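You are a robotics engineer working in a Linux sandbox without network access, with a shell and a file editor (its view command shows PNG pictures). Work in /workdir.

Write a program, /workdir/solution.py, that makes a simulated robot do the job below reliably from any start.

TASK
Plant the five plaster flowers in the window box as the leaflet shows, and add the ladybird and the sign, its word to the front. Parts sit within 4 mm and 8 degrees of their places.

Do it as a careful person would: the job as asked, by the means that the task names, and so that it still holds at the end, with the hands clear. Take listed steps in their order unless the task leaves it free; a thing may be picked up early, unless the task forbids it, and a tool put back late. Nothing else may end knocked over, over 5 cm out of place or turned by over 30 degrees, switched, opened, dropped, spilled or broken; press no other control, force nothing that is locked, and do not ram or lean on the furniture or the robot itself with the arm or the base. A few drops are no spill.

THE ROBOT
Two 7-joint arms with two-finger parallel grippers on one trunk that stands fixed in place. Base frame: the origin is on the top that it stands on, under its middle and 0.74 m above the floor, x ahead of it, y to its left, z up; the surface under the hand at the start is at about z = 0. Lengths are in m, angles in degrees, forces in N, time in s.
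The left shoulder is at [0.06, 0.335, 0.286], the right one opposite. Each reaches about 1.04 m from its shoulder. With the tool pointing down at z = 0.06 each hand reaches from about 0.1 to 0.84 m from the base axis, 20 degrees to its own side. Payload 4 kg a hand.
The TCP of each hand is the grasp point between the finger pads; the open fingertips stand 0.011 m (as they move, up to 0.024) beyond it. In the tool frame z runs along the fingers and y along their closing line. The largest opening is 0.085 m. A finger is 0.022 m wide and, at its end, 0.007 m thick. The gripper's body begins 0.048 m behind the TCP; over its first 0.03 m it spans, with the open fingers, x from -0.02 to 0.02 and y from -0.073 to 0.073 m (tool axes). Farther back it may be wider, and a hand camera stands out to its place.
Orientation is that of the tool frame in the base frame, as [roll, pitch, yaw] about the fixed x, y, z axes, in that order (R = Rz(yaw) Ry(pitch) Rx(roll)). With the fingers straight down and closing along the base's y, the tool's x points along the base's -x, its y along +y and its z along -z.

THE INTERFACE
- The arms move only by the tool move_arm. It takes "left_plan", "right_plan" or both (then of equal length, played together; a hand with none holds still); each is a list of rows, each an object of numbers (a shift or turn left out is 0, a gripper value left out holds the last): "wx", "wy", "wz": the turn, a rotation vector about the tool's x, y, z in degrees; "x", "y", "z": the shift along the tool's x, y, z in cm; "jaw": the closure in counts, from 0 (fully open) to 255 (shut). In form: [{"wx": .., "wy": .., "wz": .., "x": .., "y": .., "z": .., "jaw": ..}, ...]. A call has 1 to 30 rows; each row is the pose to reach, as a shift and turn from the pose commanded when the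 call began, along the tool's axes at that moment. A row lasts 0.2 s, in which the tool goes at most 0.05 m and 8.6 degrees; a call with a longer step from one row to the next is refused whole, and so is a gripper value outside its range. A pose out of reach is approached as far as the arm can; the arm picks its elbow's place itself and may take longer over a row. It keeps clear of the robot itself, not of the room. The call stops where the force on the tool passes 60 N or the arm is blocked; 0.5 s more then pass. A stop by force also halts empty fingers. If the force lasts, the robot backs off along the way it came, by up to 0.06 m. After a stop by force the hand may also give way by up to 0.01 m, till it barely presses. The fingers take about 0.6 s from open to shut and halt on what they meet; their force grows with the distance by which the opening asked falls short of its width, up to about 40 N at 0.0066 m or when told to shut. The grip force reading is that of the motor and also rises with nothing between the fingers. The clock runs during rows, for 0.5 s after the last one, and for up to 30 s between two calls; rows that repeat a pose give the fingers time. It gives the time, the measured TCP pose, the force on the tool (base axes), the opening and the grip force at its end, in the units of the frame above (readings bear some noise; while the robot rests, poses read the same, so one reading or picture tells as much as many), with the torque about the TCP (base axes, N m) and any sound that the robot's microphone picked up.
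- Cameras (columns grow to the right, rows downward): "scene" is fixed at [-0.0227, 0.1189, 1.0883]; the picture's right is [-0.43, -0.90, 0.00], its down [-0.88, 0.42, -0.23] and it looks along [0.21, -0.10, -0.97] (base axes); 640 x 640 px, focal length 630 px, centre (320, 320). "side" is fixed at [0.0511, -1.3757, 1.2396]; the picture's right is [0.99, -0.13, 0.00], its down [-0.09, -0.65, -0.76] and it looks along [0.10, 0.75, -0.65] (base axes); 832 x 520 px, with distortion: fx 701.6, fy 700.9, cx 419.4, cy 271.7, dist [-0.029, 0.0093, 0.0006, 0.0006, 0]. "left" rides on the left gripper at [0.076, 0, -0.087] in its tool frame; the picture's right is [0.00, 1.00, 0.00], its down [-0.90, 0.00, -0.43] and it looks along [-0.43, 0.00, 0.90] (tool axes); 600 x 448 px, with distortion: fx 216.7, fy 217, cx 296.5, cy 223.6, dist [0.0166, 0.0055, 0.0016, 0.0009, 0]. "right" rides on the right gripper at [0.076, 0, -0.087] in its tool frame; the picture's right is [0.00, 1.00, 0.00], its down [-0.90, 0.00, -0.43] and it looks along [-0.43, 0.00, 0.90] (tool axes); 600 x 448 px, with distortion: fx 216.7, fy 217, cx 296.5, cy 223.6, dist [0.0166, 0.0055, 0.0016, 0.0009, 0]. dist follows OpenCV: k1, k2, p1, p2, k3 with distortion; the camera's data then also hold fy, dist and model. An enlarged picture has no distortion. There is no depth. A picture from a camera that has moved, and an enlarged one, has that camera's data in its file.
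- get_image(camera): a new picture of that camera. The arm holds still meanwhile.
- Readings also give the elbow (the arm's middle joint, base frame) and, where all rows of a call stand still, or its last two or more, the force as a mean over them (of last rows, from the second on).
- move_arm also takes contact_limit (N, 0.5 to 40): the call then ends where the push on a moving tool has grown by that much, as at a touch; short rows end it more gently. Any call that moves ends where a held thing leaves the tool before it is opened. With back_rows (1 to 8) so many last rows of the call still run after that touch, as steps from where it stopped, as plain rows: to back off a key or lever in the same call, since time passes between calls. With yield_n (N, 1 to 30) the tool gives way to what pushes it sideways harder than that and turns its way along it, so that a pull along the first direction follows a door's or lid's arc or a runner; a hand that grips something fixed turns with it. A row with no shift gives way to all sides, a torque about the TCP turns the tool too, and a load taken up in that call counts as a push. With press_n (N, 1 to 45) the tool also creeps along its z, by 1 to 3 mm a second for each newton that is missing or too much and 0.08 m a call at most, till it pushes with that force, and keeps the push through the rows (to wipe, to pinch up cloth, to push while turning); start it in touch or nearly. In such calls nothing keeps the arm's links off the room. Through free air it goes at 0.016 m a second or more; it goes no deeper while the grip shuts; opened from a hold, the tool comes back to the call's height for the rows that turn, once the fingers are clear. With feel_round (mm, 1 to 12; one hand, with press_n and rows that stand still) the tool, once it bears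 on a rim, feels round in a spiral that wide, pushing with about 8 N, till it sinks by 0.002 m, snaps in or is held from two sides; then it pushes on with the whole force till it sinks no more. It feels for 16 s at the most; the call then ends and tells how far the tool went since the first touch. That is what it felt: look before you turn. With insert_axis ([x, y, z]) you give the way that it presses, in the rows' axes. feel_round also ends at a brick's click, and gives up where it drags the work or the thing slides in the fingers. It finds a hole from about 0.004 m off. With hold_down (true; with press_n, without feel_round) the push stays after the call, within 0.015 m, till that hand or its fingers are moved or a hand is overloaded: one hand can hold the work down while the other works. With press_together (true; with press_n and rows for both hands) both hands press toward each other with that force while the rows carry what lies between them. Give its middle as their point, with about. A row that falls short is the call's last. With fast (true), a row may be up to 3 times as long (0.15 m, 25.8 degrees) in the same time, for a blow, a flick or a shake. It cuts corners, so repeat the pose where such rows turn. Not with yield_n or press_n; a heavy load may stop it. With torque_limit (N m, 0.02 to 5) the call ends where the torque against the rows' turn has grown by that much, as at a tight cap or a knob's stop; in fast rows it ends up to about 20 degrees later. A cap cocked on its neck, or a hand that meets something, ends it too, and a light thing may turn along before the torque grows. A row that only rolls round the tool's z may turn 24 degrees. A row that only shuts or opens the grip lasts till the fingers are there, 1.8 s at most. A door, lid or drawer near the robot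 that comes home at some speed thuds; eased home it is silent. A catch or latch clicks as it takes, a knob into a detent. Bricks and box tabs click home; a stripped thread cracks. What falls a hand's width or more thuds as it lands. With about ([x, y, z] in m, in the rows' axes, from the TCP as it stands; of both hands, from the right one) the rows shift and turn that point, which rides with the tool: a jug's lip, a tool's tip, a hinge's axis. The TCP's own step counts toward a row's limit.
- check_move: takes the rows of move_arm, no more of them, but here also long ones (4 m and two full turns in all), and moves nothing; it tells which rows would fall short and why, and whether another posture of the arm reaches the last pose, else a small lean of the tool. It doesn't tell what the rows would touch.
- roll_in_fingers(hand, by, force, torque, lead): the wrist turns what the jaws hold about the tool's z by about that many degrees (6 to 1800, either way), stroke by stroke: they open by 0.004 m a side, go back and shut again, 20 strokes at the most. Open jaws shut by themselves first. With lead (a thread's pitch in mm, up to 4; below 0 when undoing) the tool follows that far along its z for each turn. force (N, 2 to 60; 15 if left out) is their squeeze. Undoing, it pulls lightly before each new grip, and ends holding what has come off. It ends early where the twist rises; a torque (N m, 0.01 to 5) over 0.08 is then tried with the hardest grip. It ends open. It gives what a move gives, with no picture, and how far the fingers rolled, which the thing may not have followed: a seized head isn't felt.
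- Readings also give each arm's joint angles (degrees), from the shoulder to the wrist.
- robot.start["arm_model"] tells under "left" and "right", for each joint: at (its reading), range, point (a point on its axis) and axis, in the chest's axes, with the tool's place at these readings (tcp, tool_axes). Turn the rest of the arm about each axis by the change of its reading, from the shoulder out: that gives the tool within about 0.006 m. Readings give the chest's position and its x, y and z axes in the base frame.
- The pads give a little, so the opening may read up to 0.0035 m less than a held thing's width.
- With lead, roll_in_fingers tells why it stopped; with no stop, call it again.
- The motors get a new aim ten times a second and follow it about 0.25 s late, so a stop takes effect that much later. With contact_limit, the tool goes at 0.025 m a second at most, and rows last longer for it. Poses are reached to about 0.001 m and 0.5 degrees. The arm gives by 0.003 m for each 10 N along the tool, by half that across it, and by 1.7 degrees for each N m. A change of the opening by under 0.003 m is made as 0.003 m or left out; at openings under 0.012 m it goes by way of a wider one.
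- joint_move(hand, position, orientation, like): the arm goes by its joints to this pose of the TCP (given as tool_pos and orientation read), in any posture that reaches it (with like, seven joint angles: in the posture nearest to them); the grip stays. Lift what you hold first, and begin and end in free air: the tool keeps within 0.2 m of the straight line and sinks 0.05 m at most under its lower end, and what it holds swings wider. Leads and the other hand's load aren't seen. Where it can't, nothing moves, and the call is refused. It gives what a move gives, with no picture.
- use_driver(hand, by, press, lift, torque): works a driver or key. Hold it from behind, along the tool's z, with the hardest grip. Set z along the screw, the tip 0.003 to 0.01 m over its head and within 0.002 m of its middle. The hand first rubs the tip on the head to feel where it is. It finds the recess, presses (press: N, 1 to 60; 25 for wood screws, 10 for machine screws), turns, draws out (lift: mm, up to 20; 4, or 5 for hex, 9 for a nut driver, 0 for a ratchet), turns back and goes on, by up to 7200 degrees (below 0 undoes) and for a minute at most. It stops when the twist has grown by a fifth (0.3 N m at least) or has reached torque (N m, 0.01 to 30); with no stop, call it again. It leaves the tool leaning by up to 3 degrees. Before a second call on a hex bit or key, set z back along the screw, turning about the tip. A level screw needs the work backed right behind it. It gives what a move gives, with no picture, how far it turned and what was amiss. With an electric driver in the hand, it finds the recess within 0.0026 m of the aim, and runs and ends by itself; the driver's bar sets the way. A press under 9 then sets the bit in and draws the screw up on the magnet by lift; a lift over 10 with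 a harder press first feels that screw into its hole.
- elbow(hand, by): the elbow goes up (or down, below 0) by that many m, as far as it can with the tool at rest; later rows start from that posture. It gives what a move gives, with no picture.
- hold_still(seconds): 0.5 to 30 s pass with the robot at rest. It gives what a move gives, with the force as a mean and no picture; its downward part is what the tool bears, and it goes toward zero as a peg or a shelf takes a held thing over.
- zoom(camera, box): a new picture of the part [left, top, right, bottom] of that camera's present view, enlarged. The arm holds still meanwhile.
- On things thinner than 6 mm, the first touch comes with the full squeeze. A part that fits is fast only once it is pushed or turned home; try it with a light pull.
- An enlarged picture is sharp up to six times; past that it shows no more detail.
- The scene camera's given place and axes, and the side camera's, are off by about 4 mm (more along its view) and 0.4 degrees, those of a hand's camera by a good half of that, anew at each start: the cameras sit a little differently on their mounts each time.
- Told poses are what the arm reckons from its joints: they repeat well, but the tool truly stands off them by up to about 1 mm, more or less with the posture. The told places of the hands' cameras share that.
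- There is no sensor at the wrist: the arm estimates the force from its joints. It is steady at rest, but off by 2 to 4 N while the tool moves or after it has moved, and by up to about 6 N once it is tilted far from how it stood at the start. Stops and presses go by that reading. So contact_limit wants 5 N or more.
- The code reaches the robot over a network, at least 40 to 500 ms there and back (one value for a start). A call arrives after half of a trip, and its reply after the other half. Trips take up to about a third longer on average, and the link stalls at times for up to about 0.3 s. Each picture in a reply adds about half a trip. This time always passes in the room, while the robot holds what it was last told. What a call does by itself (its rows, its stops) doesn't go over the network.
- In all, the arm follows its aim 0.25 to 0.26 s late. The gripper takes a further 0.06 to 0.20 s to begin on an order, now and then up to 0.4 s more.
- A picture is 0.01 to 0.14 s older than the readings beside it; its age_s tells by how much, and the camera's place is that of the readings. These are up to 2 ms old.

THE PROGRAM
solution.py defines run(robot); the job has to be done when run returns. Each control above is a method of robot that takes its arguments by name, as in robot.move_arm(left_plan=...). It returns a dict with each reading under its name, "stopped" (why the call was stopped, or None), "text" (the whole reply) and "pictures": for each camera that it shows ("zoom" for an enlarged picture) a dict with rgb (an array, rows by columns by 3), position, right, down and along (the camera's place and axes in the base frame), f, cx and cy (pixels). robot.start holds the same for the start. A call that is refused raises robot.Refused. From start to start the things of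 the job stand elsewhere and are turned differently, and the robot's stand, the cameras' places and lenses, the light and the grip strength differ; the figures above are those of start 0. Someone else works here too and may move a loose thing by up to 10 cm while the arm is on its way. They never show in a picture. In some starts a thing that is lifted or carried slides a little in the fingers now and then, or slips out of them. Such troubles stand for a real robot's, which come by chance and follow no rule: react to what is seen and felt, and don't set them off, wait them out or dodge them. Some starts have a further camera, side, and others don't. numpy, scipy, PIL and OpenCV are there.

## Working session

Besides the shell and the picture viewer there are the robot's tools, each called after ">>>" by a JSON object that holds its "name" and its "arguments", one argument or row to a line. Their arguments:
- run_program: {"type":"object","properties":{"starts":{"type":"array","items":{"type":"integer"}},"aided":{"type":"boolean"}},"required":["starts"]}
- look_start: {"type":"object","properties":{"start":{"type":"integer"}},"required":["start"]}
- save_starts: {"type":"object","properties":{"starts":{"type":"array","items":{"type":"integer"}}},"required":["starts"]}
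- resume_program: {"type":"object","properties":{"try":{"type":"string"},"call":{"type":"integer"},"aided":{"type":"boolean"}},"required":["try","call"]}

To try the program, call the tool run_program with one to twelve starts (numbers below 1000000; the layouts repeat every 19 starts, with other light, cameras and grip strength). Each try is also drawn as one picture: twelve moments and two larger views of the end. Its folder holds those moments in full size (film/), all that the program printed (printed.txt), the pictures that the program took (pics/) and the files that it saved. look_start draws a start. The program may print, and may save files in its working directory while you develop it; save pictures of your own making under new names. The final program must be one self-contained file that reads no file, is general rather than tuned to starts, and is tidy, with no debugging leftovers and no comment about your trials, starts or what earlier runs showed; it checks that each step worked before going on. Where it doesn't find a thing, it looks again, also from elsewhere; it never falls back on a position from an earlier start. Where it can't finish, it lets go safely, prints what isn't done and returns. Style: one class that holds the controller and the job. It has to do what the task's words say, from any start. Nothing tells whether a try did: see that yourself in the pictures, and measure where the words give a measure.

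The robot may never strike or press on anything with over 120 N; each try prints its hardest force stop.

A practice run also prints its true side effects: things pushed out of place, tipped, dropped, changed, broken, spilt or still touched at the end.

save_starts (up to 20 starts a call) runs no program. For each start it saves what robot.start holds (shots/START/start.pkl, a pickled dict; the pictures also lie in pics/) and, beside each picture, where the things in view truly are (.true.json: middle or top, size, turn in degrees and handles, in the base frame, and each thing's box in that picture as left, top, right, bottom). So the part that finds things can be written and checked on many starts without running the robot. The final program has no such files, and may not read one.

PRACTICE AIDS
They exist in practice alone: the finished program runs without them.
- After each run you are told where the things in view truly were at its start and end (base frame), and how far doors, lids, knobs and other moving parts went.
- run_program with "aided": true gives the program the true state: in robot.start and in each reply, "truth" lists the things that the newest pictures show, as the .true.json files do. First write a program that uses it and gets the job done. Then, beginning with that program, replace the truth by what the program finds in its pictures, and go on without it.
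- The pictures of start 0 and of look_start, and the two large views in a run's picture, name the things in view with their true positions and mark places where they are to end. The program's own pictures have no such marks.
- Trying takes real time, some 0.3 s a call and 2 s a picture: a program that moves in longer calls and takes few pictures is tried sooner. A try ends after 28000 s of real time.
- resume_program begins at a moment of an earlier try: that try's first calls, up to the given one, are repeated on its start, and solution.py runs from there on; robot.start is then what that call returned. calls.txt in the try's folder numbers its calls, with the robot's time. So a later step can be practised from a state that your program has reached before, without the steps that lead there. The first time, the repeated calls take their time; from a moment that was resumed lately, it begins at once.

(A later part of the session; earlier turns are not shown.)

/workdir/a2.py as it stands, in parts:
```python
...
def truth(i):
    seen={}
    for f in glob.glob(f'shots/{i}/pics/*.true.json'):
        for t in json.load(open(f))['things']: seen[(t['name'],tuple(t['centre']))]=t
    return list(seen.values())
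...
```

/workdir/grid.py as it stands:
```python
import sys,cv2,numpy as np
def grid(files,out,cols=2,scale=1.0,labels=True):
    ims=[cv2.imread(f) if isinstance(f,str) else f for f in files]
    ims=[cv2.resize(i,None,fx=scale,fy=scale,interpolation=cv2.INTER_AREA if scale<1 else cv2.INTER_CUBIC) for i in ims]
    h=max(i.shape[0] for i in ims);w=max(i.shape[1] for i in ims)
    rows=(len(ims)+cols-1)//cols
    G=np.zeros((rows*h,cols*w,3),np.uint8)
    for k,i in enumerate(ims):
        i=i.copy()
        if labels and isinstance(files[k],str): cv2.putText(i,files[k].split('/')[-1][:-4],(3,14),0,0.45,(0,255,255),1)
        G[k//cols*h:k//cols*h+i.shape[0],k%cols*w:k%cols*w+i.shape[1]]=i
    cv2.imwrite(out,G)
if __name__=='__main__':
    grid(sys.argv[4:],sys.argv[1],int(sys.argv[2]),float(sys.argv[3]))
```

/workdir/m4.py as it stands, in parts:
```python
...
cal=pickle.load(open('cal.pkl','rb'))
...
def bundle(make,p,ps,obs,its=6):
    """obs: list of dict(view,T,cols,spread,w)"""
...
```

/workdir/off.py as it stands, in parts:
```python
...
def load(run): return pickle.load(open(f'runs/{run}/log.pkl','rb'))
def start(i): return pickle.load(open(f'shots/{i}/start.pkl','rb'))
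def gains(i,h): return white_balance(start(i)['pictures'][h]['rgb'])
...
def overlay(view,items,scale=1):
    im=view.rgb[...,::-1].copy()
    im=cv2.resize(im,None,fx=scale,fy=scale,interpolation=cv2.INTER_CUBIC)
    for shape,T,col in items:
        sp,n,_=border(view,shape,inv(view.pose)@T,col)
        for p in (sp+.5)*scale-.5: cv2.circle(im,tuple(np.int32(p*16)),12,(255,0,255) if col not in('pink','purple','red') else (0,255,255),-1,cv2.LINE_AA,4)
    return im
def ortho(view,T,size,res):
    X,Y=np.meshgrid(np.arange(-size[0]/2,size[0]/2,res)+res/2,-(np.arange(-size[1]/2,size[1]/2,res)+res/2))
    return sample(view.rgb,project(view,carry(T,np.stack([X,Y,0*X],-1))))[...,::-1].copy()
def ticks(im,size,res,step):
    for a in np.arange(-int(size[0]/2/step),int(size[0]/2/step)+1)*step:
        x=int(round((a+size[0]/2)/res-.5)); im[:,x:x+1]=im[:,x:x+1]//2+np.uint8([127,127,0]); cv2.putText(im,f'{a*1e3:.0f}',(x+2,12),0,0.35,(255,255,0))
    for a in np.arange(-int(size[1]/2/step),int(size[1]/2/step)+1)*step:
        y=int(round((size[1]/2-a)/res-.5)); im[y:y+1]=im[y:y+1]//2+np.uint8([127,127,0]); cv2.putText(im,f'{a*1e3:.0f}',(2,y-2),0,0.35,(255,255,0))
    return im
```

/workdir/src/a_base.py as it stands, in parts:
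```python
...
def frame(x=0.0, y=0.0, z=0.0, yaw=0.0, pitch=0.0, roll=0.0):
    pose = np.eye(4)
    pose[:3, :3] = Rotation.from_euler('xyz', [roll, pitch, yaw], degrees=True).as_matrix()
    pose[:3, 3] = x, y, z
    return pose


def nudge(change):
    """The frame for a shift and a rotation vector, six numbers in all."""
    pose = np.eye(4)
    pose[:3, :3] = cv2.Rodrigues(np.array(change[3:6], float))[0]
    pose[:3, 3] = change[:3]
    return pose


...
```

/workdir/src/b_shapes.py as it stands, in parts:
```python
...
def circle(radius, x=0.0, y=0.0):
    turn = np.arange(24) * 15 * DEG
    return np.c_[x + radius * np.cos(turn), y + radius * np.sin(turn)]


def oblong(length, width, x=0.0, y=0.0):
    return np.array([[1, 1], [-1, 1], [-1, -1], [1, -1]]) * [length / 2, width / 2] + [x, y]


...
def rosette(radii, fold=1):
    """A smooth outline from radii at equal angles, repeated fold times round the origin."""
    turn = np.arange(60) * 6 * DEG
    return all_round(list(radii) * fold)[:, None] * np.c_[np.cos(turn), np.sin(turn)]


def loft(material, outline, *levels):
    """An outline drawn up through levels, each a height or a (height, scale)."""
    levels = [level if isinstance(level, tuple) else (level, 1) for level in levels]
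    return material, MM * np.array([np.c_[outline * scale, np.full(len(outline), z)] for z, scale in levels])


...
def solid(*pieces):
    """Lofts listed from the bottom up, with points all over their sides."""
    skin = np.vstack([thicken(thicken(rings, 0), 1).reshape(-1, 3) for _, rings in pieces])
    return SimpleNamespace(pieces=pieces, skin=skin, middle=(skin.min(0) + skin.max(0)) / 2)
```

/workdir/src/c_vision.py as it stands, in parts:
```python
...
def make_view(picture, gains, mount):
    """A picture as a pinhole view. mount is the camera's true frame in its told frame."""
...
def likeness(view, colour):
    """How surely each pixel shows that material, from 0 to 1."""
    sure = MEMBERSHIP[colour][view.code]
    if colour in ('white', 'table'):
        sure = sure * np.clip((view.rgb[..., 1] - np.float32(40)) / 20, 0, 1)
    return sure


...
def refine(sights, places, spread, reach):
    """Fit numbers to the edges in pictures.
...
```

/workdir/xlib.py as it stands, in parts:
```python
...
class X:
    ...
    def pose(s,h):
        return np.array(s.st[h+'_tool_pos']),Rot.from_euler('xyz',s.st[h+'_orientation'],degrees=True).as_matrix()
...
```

View /workdir/v/a.png

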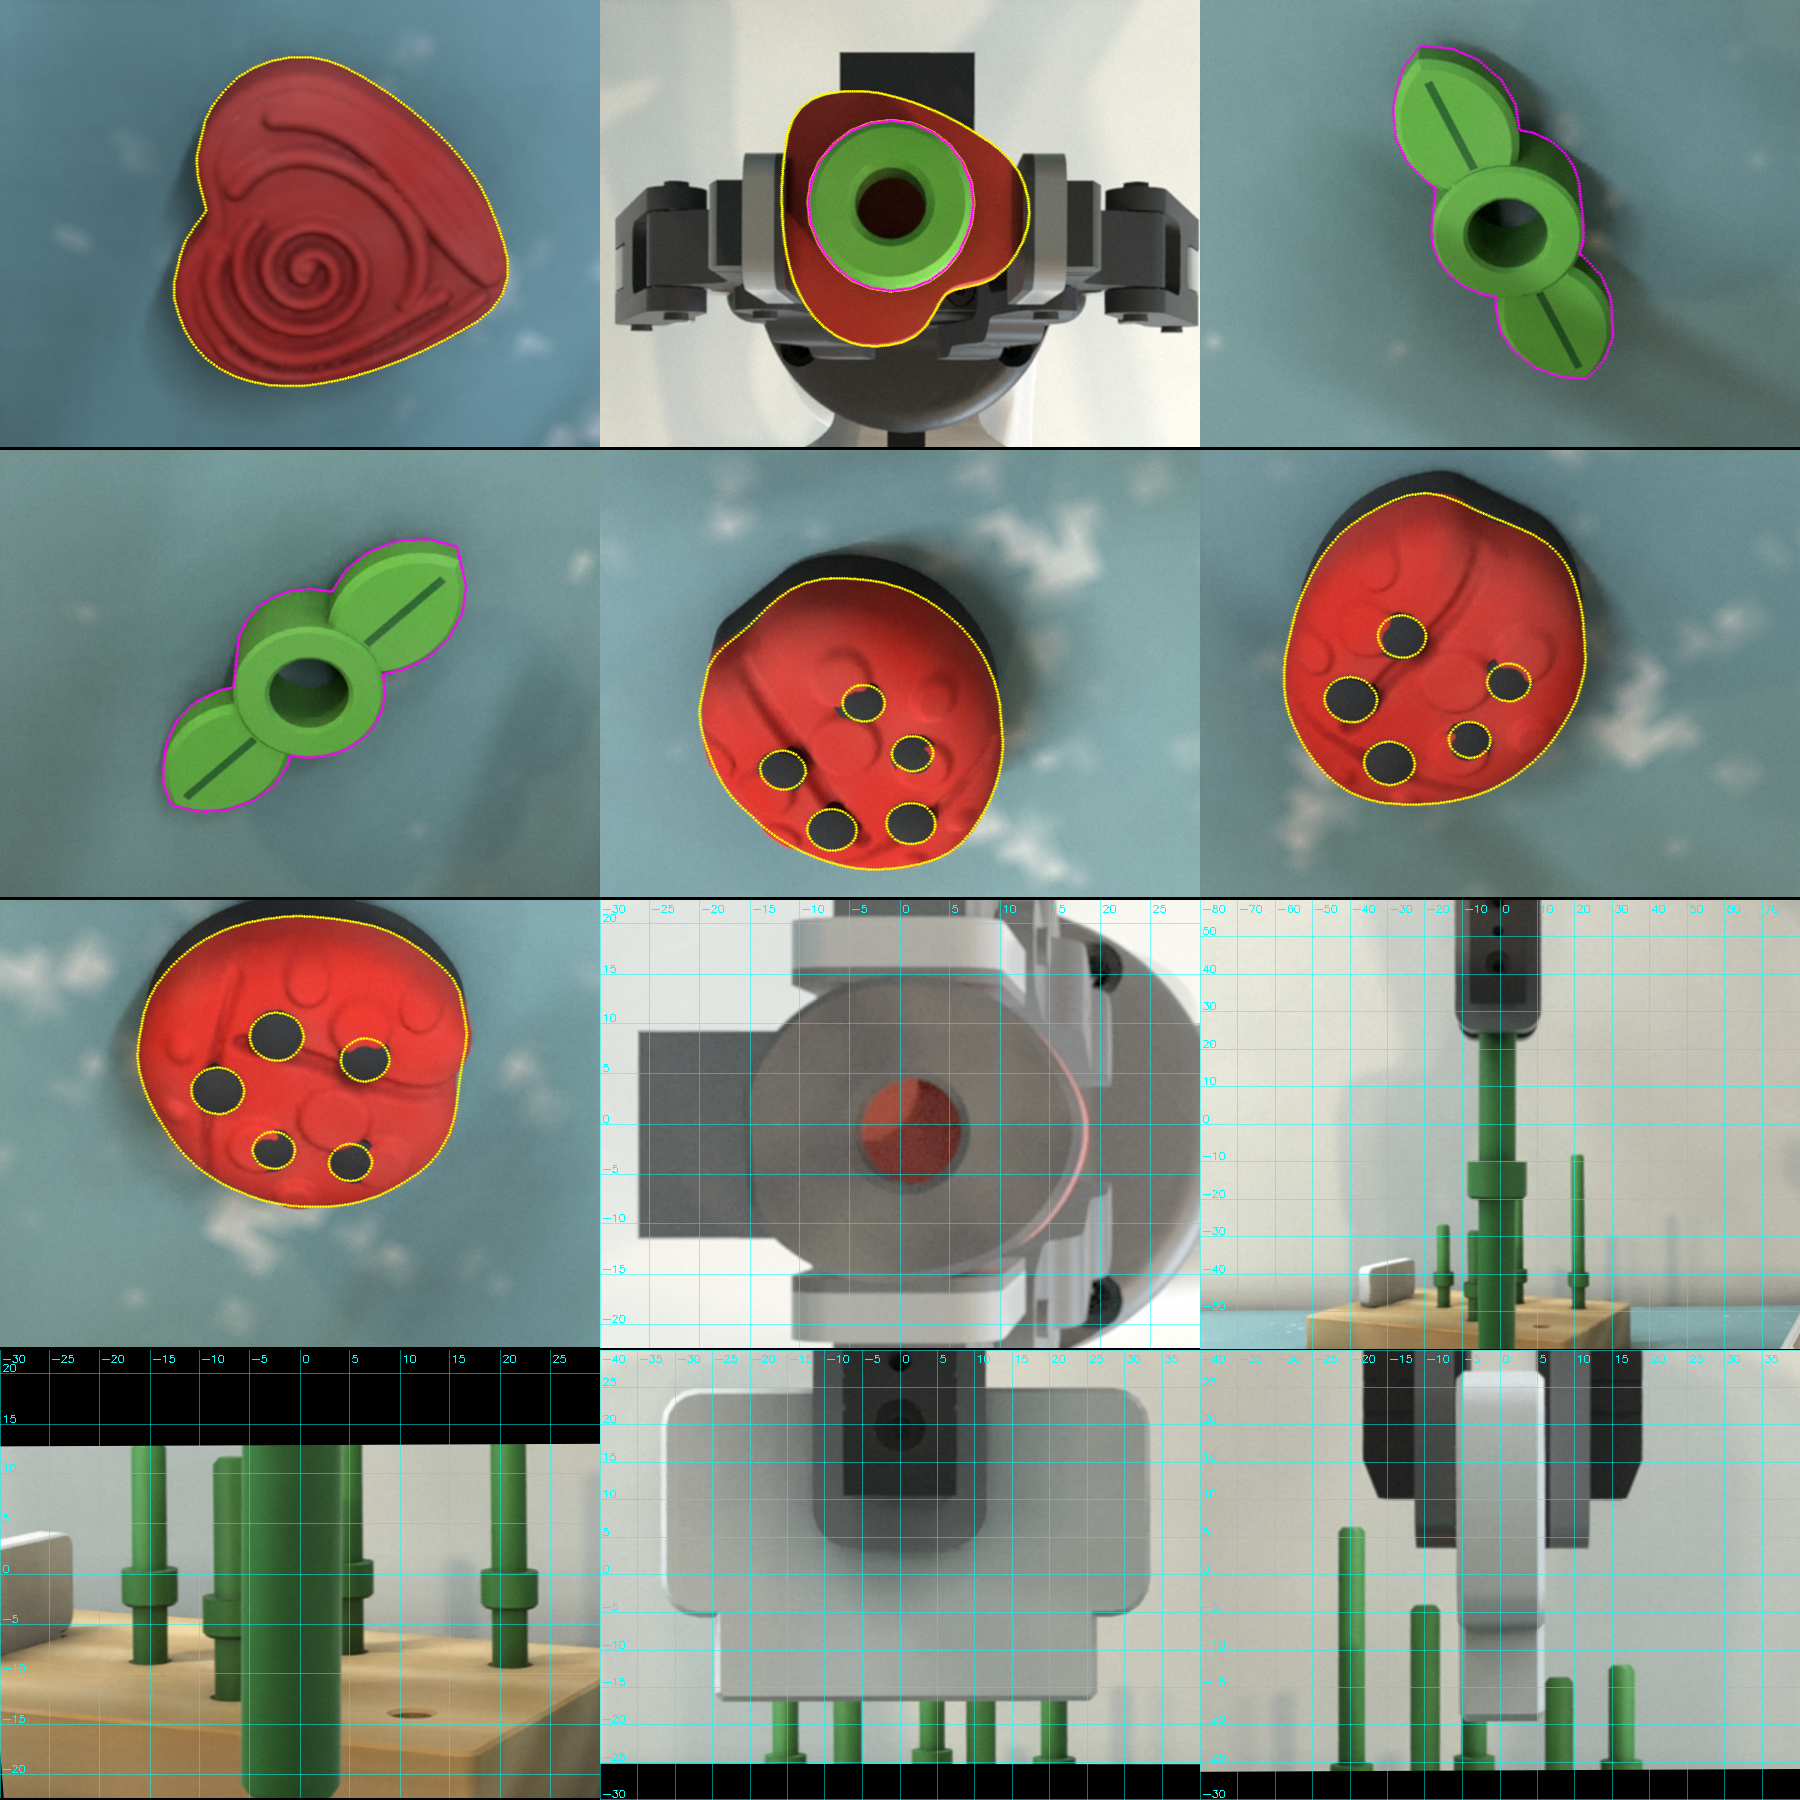

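```bash
cd /workdir; cat > m7.py <<'E'
from m4 import *
ims=[]
p=pickle.load(open('lady.pkl','rb')); off=np.array([0,-1.05])
o=rosette(p[:20])-off; a=np.arctan2(o[:,1],o[:,0])%(2*np.pi); r=np.interp(np.arange(20)*18*DEG,a,norm(o,axis=1),period=2*np.pi); print(r.round(1).tolist())
dots=p[26:].reshape(5,3)-np.r_[0,off]; print(dots.round(1).tolist())
o=rosette(r); LADY=solid(loft('black',o,0,7),loft('red',o,7,13,(15.3,.955),(18.5,.7)),*[loft('black',circle(*d),19.3) for d in dots])
B=np.array([[8,5],[11,6.9],[15,8],[19,7.8],[23,6.2],[26,3.5],[28.2,0]]); B=np.r_[B*[1,-1],B[-2::-1]]
LEAF=solid(loft('green',circle(10.5),(0,.9),1,12.4,(13,.95)),*[loft('green',B*s,6.7,11.1) for s in(1,-1)])
# leaflet
l=[l for l in L5 if l['tag']=='leaflet'][1]; a=l['pic']['rgb'][::-1,::-1].copy()
v=make_view(l['pic'],gains(14,'right'),np.eye(4)); m=(likeness(v,'white')<.5)[::-1,::-1].astype(np.uint8)
n,lab,st,_=cv2.connectedComponentsWithStats(m); k=max(range(1,n),key=lambda k:st[k,4]*(st[k,2]>380)*(st[k,3]<200)); c=max(cv2.findContours((lab==k).astype(np.uint8),0,1)[0],key=len)[:,0].astype(float)
x,y,w,h=st[k,:4]; lines=[]
for sel in ((abs(c[:,1]-y)<10)&(abs(c[:,0]-x-w/2)<w*.45),(abs(c[:,0]-x-w)<12)&(abs(c[:,1]-y-h/2)<h*.4),(abs(c[:,1]-y-h)<10)&(abs(c[:,0]-x-w/2)<w*.45),(abs(c[:,0]-x)<12)&(abs(c[:,1]-y-h/2)<h*.4)):
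    d=cv2.fitLine(np.float32(c[sel]),cv2.DIST_L1,0,.01,.01).ravel(); lines.append(np.cross([d[2],d[3],1],[d[2]+d[0],d[3]+d[1],1]))
cor=[np.cross(lines[i-1],lines[i]) for i in range(4)]; cor=np.float32([q[:2]/q[2] for q in cor])
res=1/6; W,Hh=1860,720; dst=np.float32([[-150.3,-55.8],[150.3,-55.8],[150.3,55.8],[-150.3,55.8]])/res+np.float32([W/2,Hh/2])
im=cv2.warpPerspective(a,cv2.getPerspectiveTransform(cor,dst),(W,Hh),flags=cv2.INTER_CUBIC)
fv=make_view(dict(rgb=im,f=60000.,cx=W/2+.5,cy=Hh/2+.5,right=[1,0,0],down=[0,-1,0],along=[0,0,-1],position=[0,0,10.02]),np.ones(3),np.eye(4))
x,c=refine([(fv,LADY,'red')],lambda x:[inv(fv.pose)@frame(.0878,-.0296)@nudge([x[0],x[1],0,0,0,x[2]])],[.003,.003,.3],.002); print('lady',x[:2]*1e3,x[2]/DEG,c)
cv2.imwrite('v/b.png',overlay(fv,[(LADY,frame(.0878,-.0296),'red')]+[(LEAF,frame(x,.022,0,y),'green') for x,y in zip(np.arange(-2,3)*.06,(35,38,40,35,40))]))
# rack
def stem(L,at=(0,0),z=0): return [loft('green',circle(5,*at),z,z+42.3),loft('green',circle(8,*at),z+42.3,z+52.3),loft('green',circle(5,*at),z+52.3,z+L)]
t=[t for t in truth(14) if t['name'].startswith('long')][0]; T=frame(*t['centre'][:2],0,t['yaw'])@frame(.035,-.072)
V=[make_view(l['pic'],gains(14,'left'),cal[14,'left'][0]) for l in L5 if l['tag'] in('rack','sign')]
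def sign(L,z,at=(0,0)):
    s=lambda w:np.array([w/L,1]); o=oblong(L,10)
    m,r=loft('white',o,(z+12,s(L-10)),(z+13.5,s(L-3)),z+17,z+37,(z+40.5,s(L-3)),(z+42,s(L-10))); return m,r+np.r_[at,0]*MM
def rack(p):
    S=[loft('wood',oblong(*p[:4]),0,p[4])]
    for k,L in enumerate((140,114,114,88,88)): S+=[loft('green',circle(5,*p[5+2*k:7+2*k]),p[4],50.3)]+stem(L,p[5+2*k:7+2*k],8)[1:]
    return solid(*S,sign(p[15],p[16],p[17:19]))
p=[140,200,0,0,35,-35,72,-35,22,35,72,35,22,0,-23,63,23,0,-73]
obs=[dict(view=v,T=T,cols=['wood','green','white'],spread=[.002,.002,.0003,.002,.002,.02],tag='t') for v in V]
p,S=bundle(rack,p,[5,5,3,3,2]+[.001,.001]+[.5]*8+[1,2,2,2],obs,8)
for o in obs: ims.append(overlay(o['view'],[(S,o['T']@nudge(o['x']),c) for c in o['cols']]))
grid(ims,'v/a.png',3,1)
E
time python3 m7.py
```

```text
[15.4, 15.7, 16.4, 16.9, 17.5, 17.0, 17.0, 18.1, 17.1, 16.2, 15.3, 15.2, 15.5, 16.0, 16.5, 16.9, 16.3, 15.7, 15.4, 15.2]
[[2.3, -6.2, 5.3], [2.6, -6.8, -3.8], [2.6, 0.5, -8.3], [2.1, 5.6, 6.7], [2.1, 6.0, -1.2]]
lady [ 0.4912 -0.8632] -0.4130601342103284 [np.float64(0.5017543859649123)]
0.26/0.82 0.59/0.90 0.32/0.89 0.16/0.67 0.11/0.78 0.06/0.80 0.23/0.95 0.50/0.95 0.29/0.72 0.22/0.93 0.14/1.00 0.10/0.85 0.25/0.98 0.53/0.98 0.14/0.81 0.13/0.99 0.13/0.85 0.06/0.85 0.25/0.98 0.42/0.97 0.09/1.00 0.07/0.94 0.53/0.86 0.06/1.00
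p [139.67, 199.8, 0.49, 1.34, 34.69, -35.0, 72.0, -34.93, 22.04, 35.01, 72.09, 34.93, 22.15, 0.2, -23.33, 63.53, 24.11, 0.41, -73.51]
    t [-0.1987 -1.2069 -1.651 ] [-0.0966  0.0611 -0.2093]
    t [-0.3375 -0.509  -0.5749] [ 0.2141 -0.3469 -0.0903]
    t [-0.607  -1.1426 -1.0052] [ 0.052   0.2802 -0.1537]
    t [-0.5943 -0.4378 -0.268 ] [ 0.0931  0.2214 -0.2416]
    t [-0.715  -1.0856 -1.6078] [ 0.1287  0.0749 -0.2127]
    t [-0.5052 -0.6973 -1.2728] [ 0.3099  0.4506 -0.3831]
    t [-0.1499 -1.218  -1.3291] [ 0.0073 -0.0198 -0.2098]
    t [ 0.1031 -0.7397 -0.5363] [ 0.3162 -0.2224 -0.2253]
real	0m17.237s
user	0m25.905s
sys	0m0.679s
```

View /workdir/v/a.png

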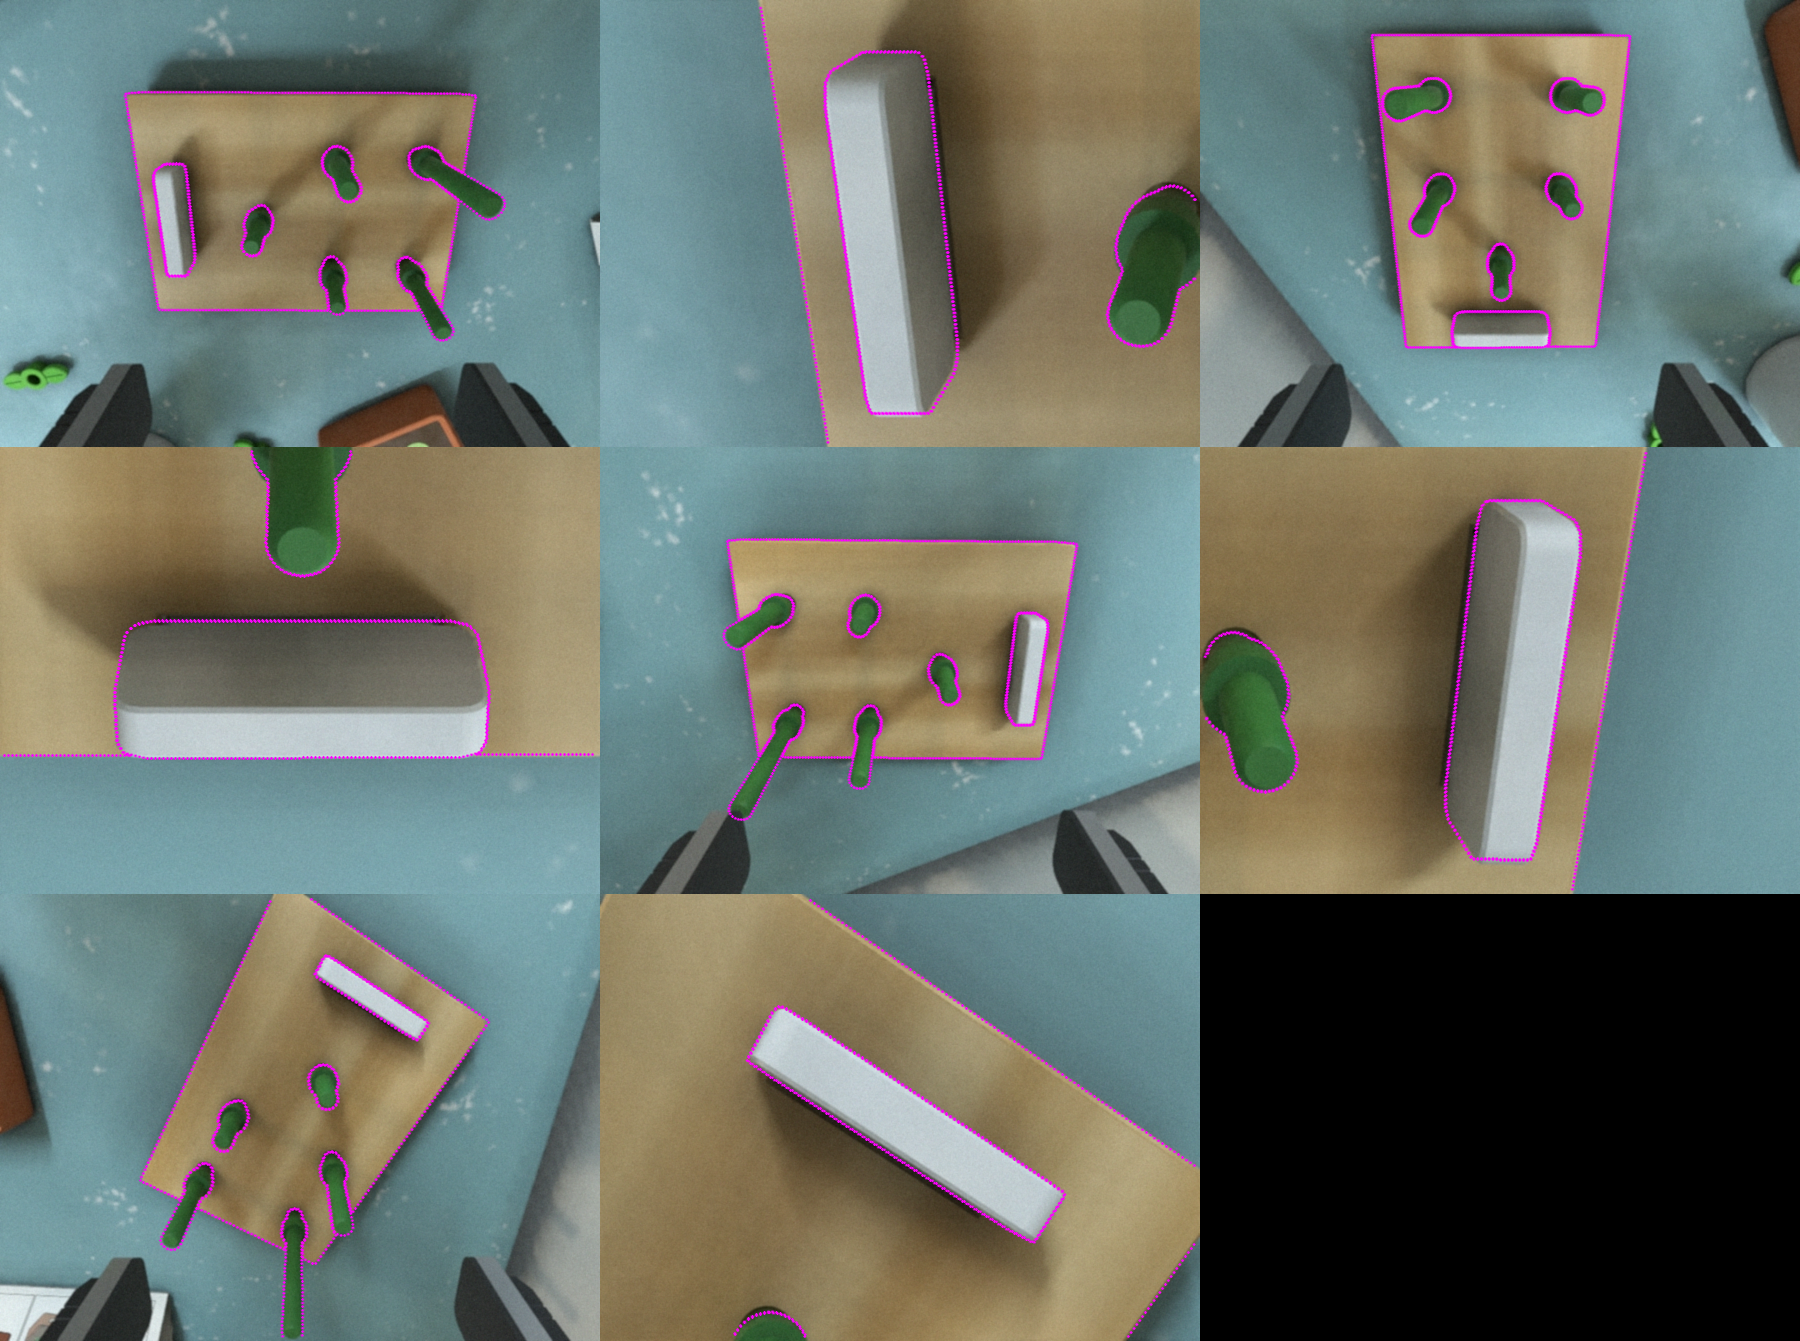

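View /workdir/v/b.png

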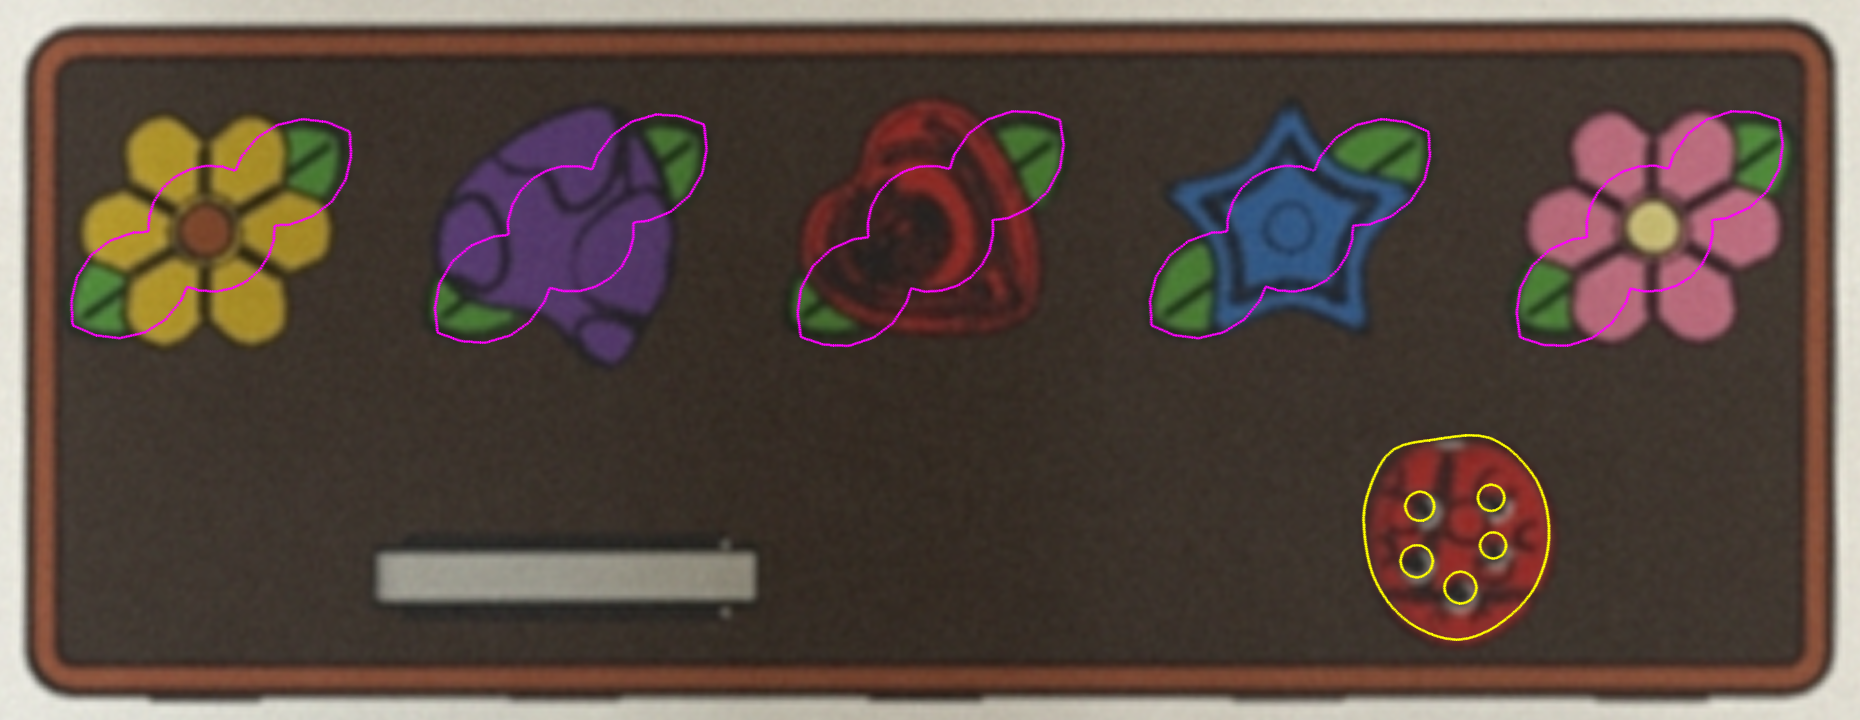

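```bash
cd /workdir; cat > m8.py <<'E'
from off import *
ims=[]
for i in (0,1,4,5,9,12,14,16):
    s=start(i); v=make_view(s['pictures']['side'],np.ones(3),np.eye(4)); print(i,v.pose[:3,3])
    ims.append(ticks(ortho(v,frame(0,0,.3,roll=90),(.6,.8),.0014),(.6,.8),.0014,.05))
grid(ims,'v/a.png',4,1)
E
python3 m8.py
```

```text
0 [ 0.051 -1.376  1.24 ]
1 [ 0.464 -0.824  0.646]
4 [ 0.546 -1.022  1.486]
5 [-0.338 -1.217  1.293]
9 [-1.083 -1.531  0.574]
12 [ 0.492 -0.69   0.792]
14 [-0.232 -0.327  0.779]
16 [ 0.381 -0.717  0.748]
```

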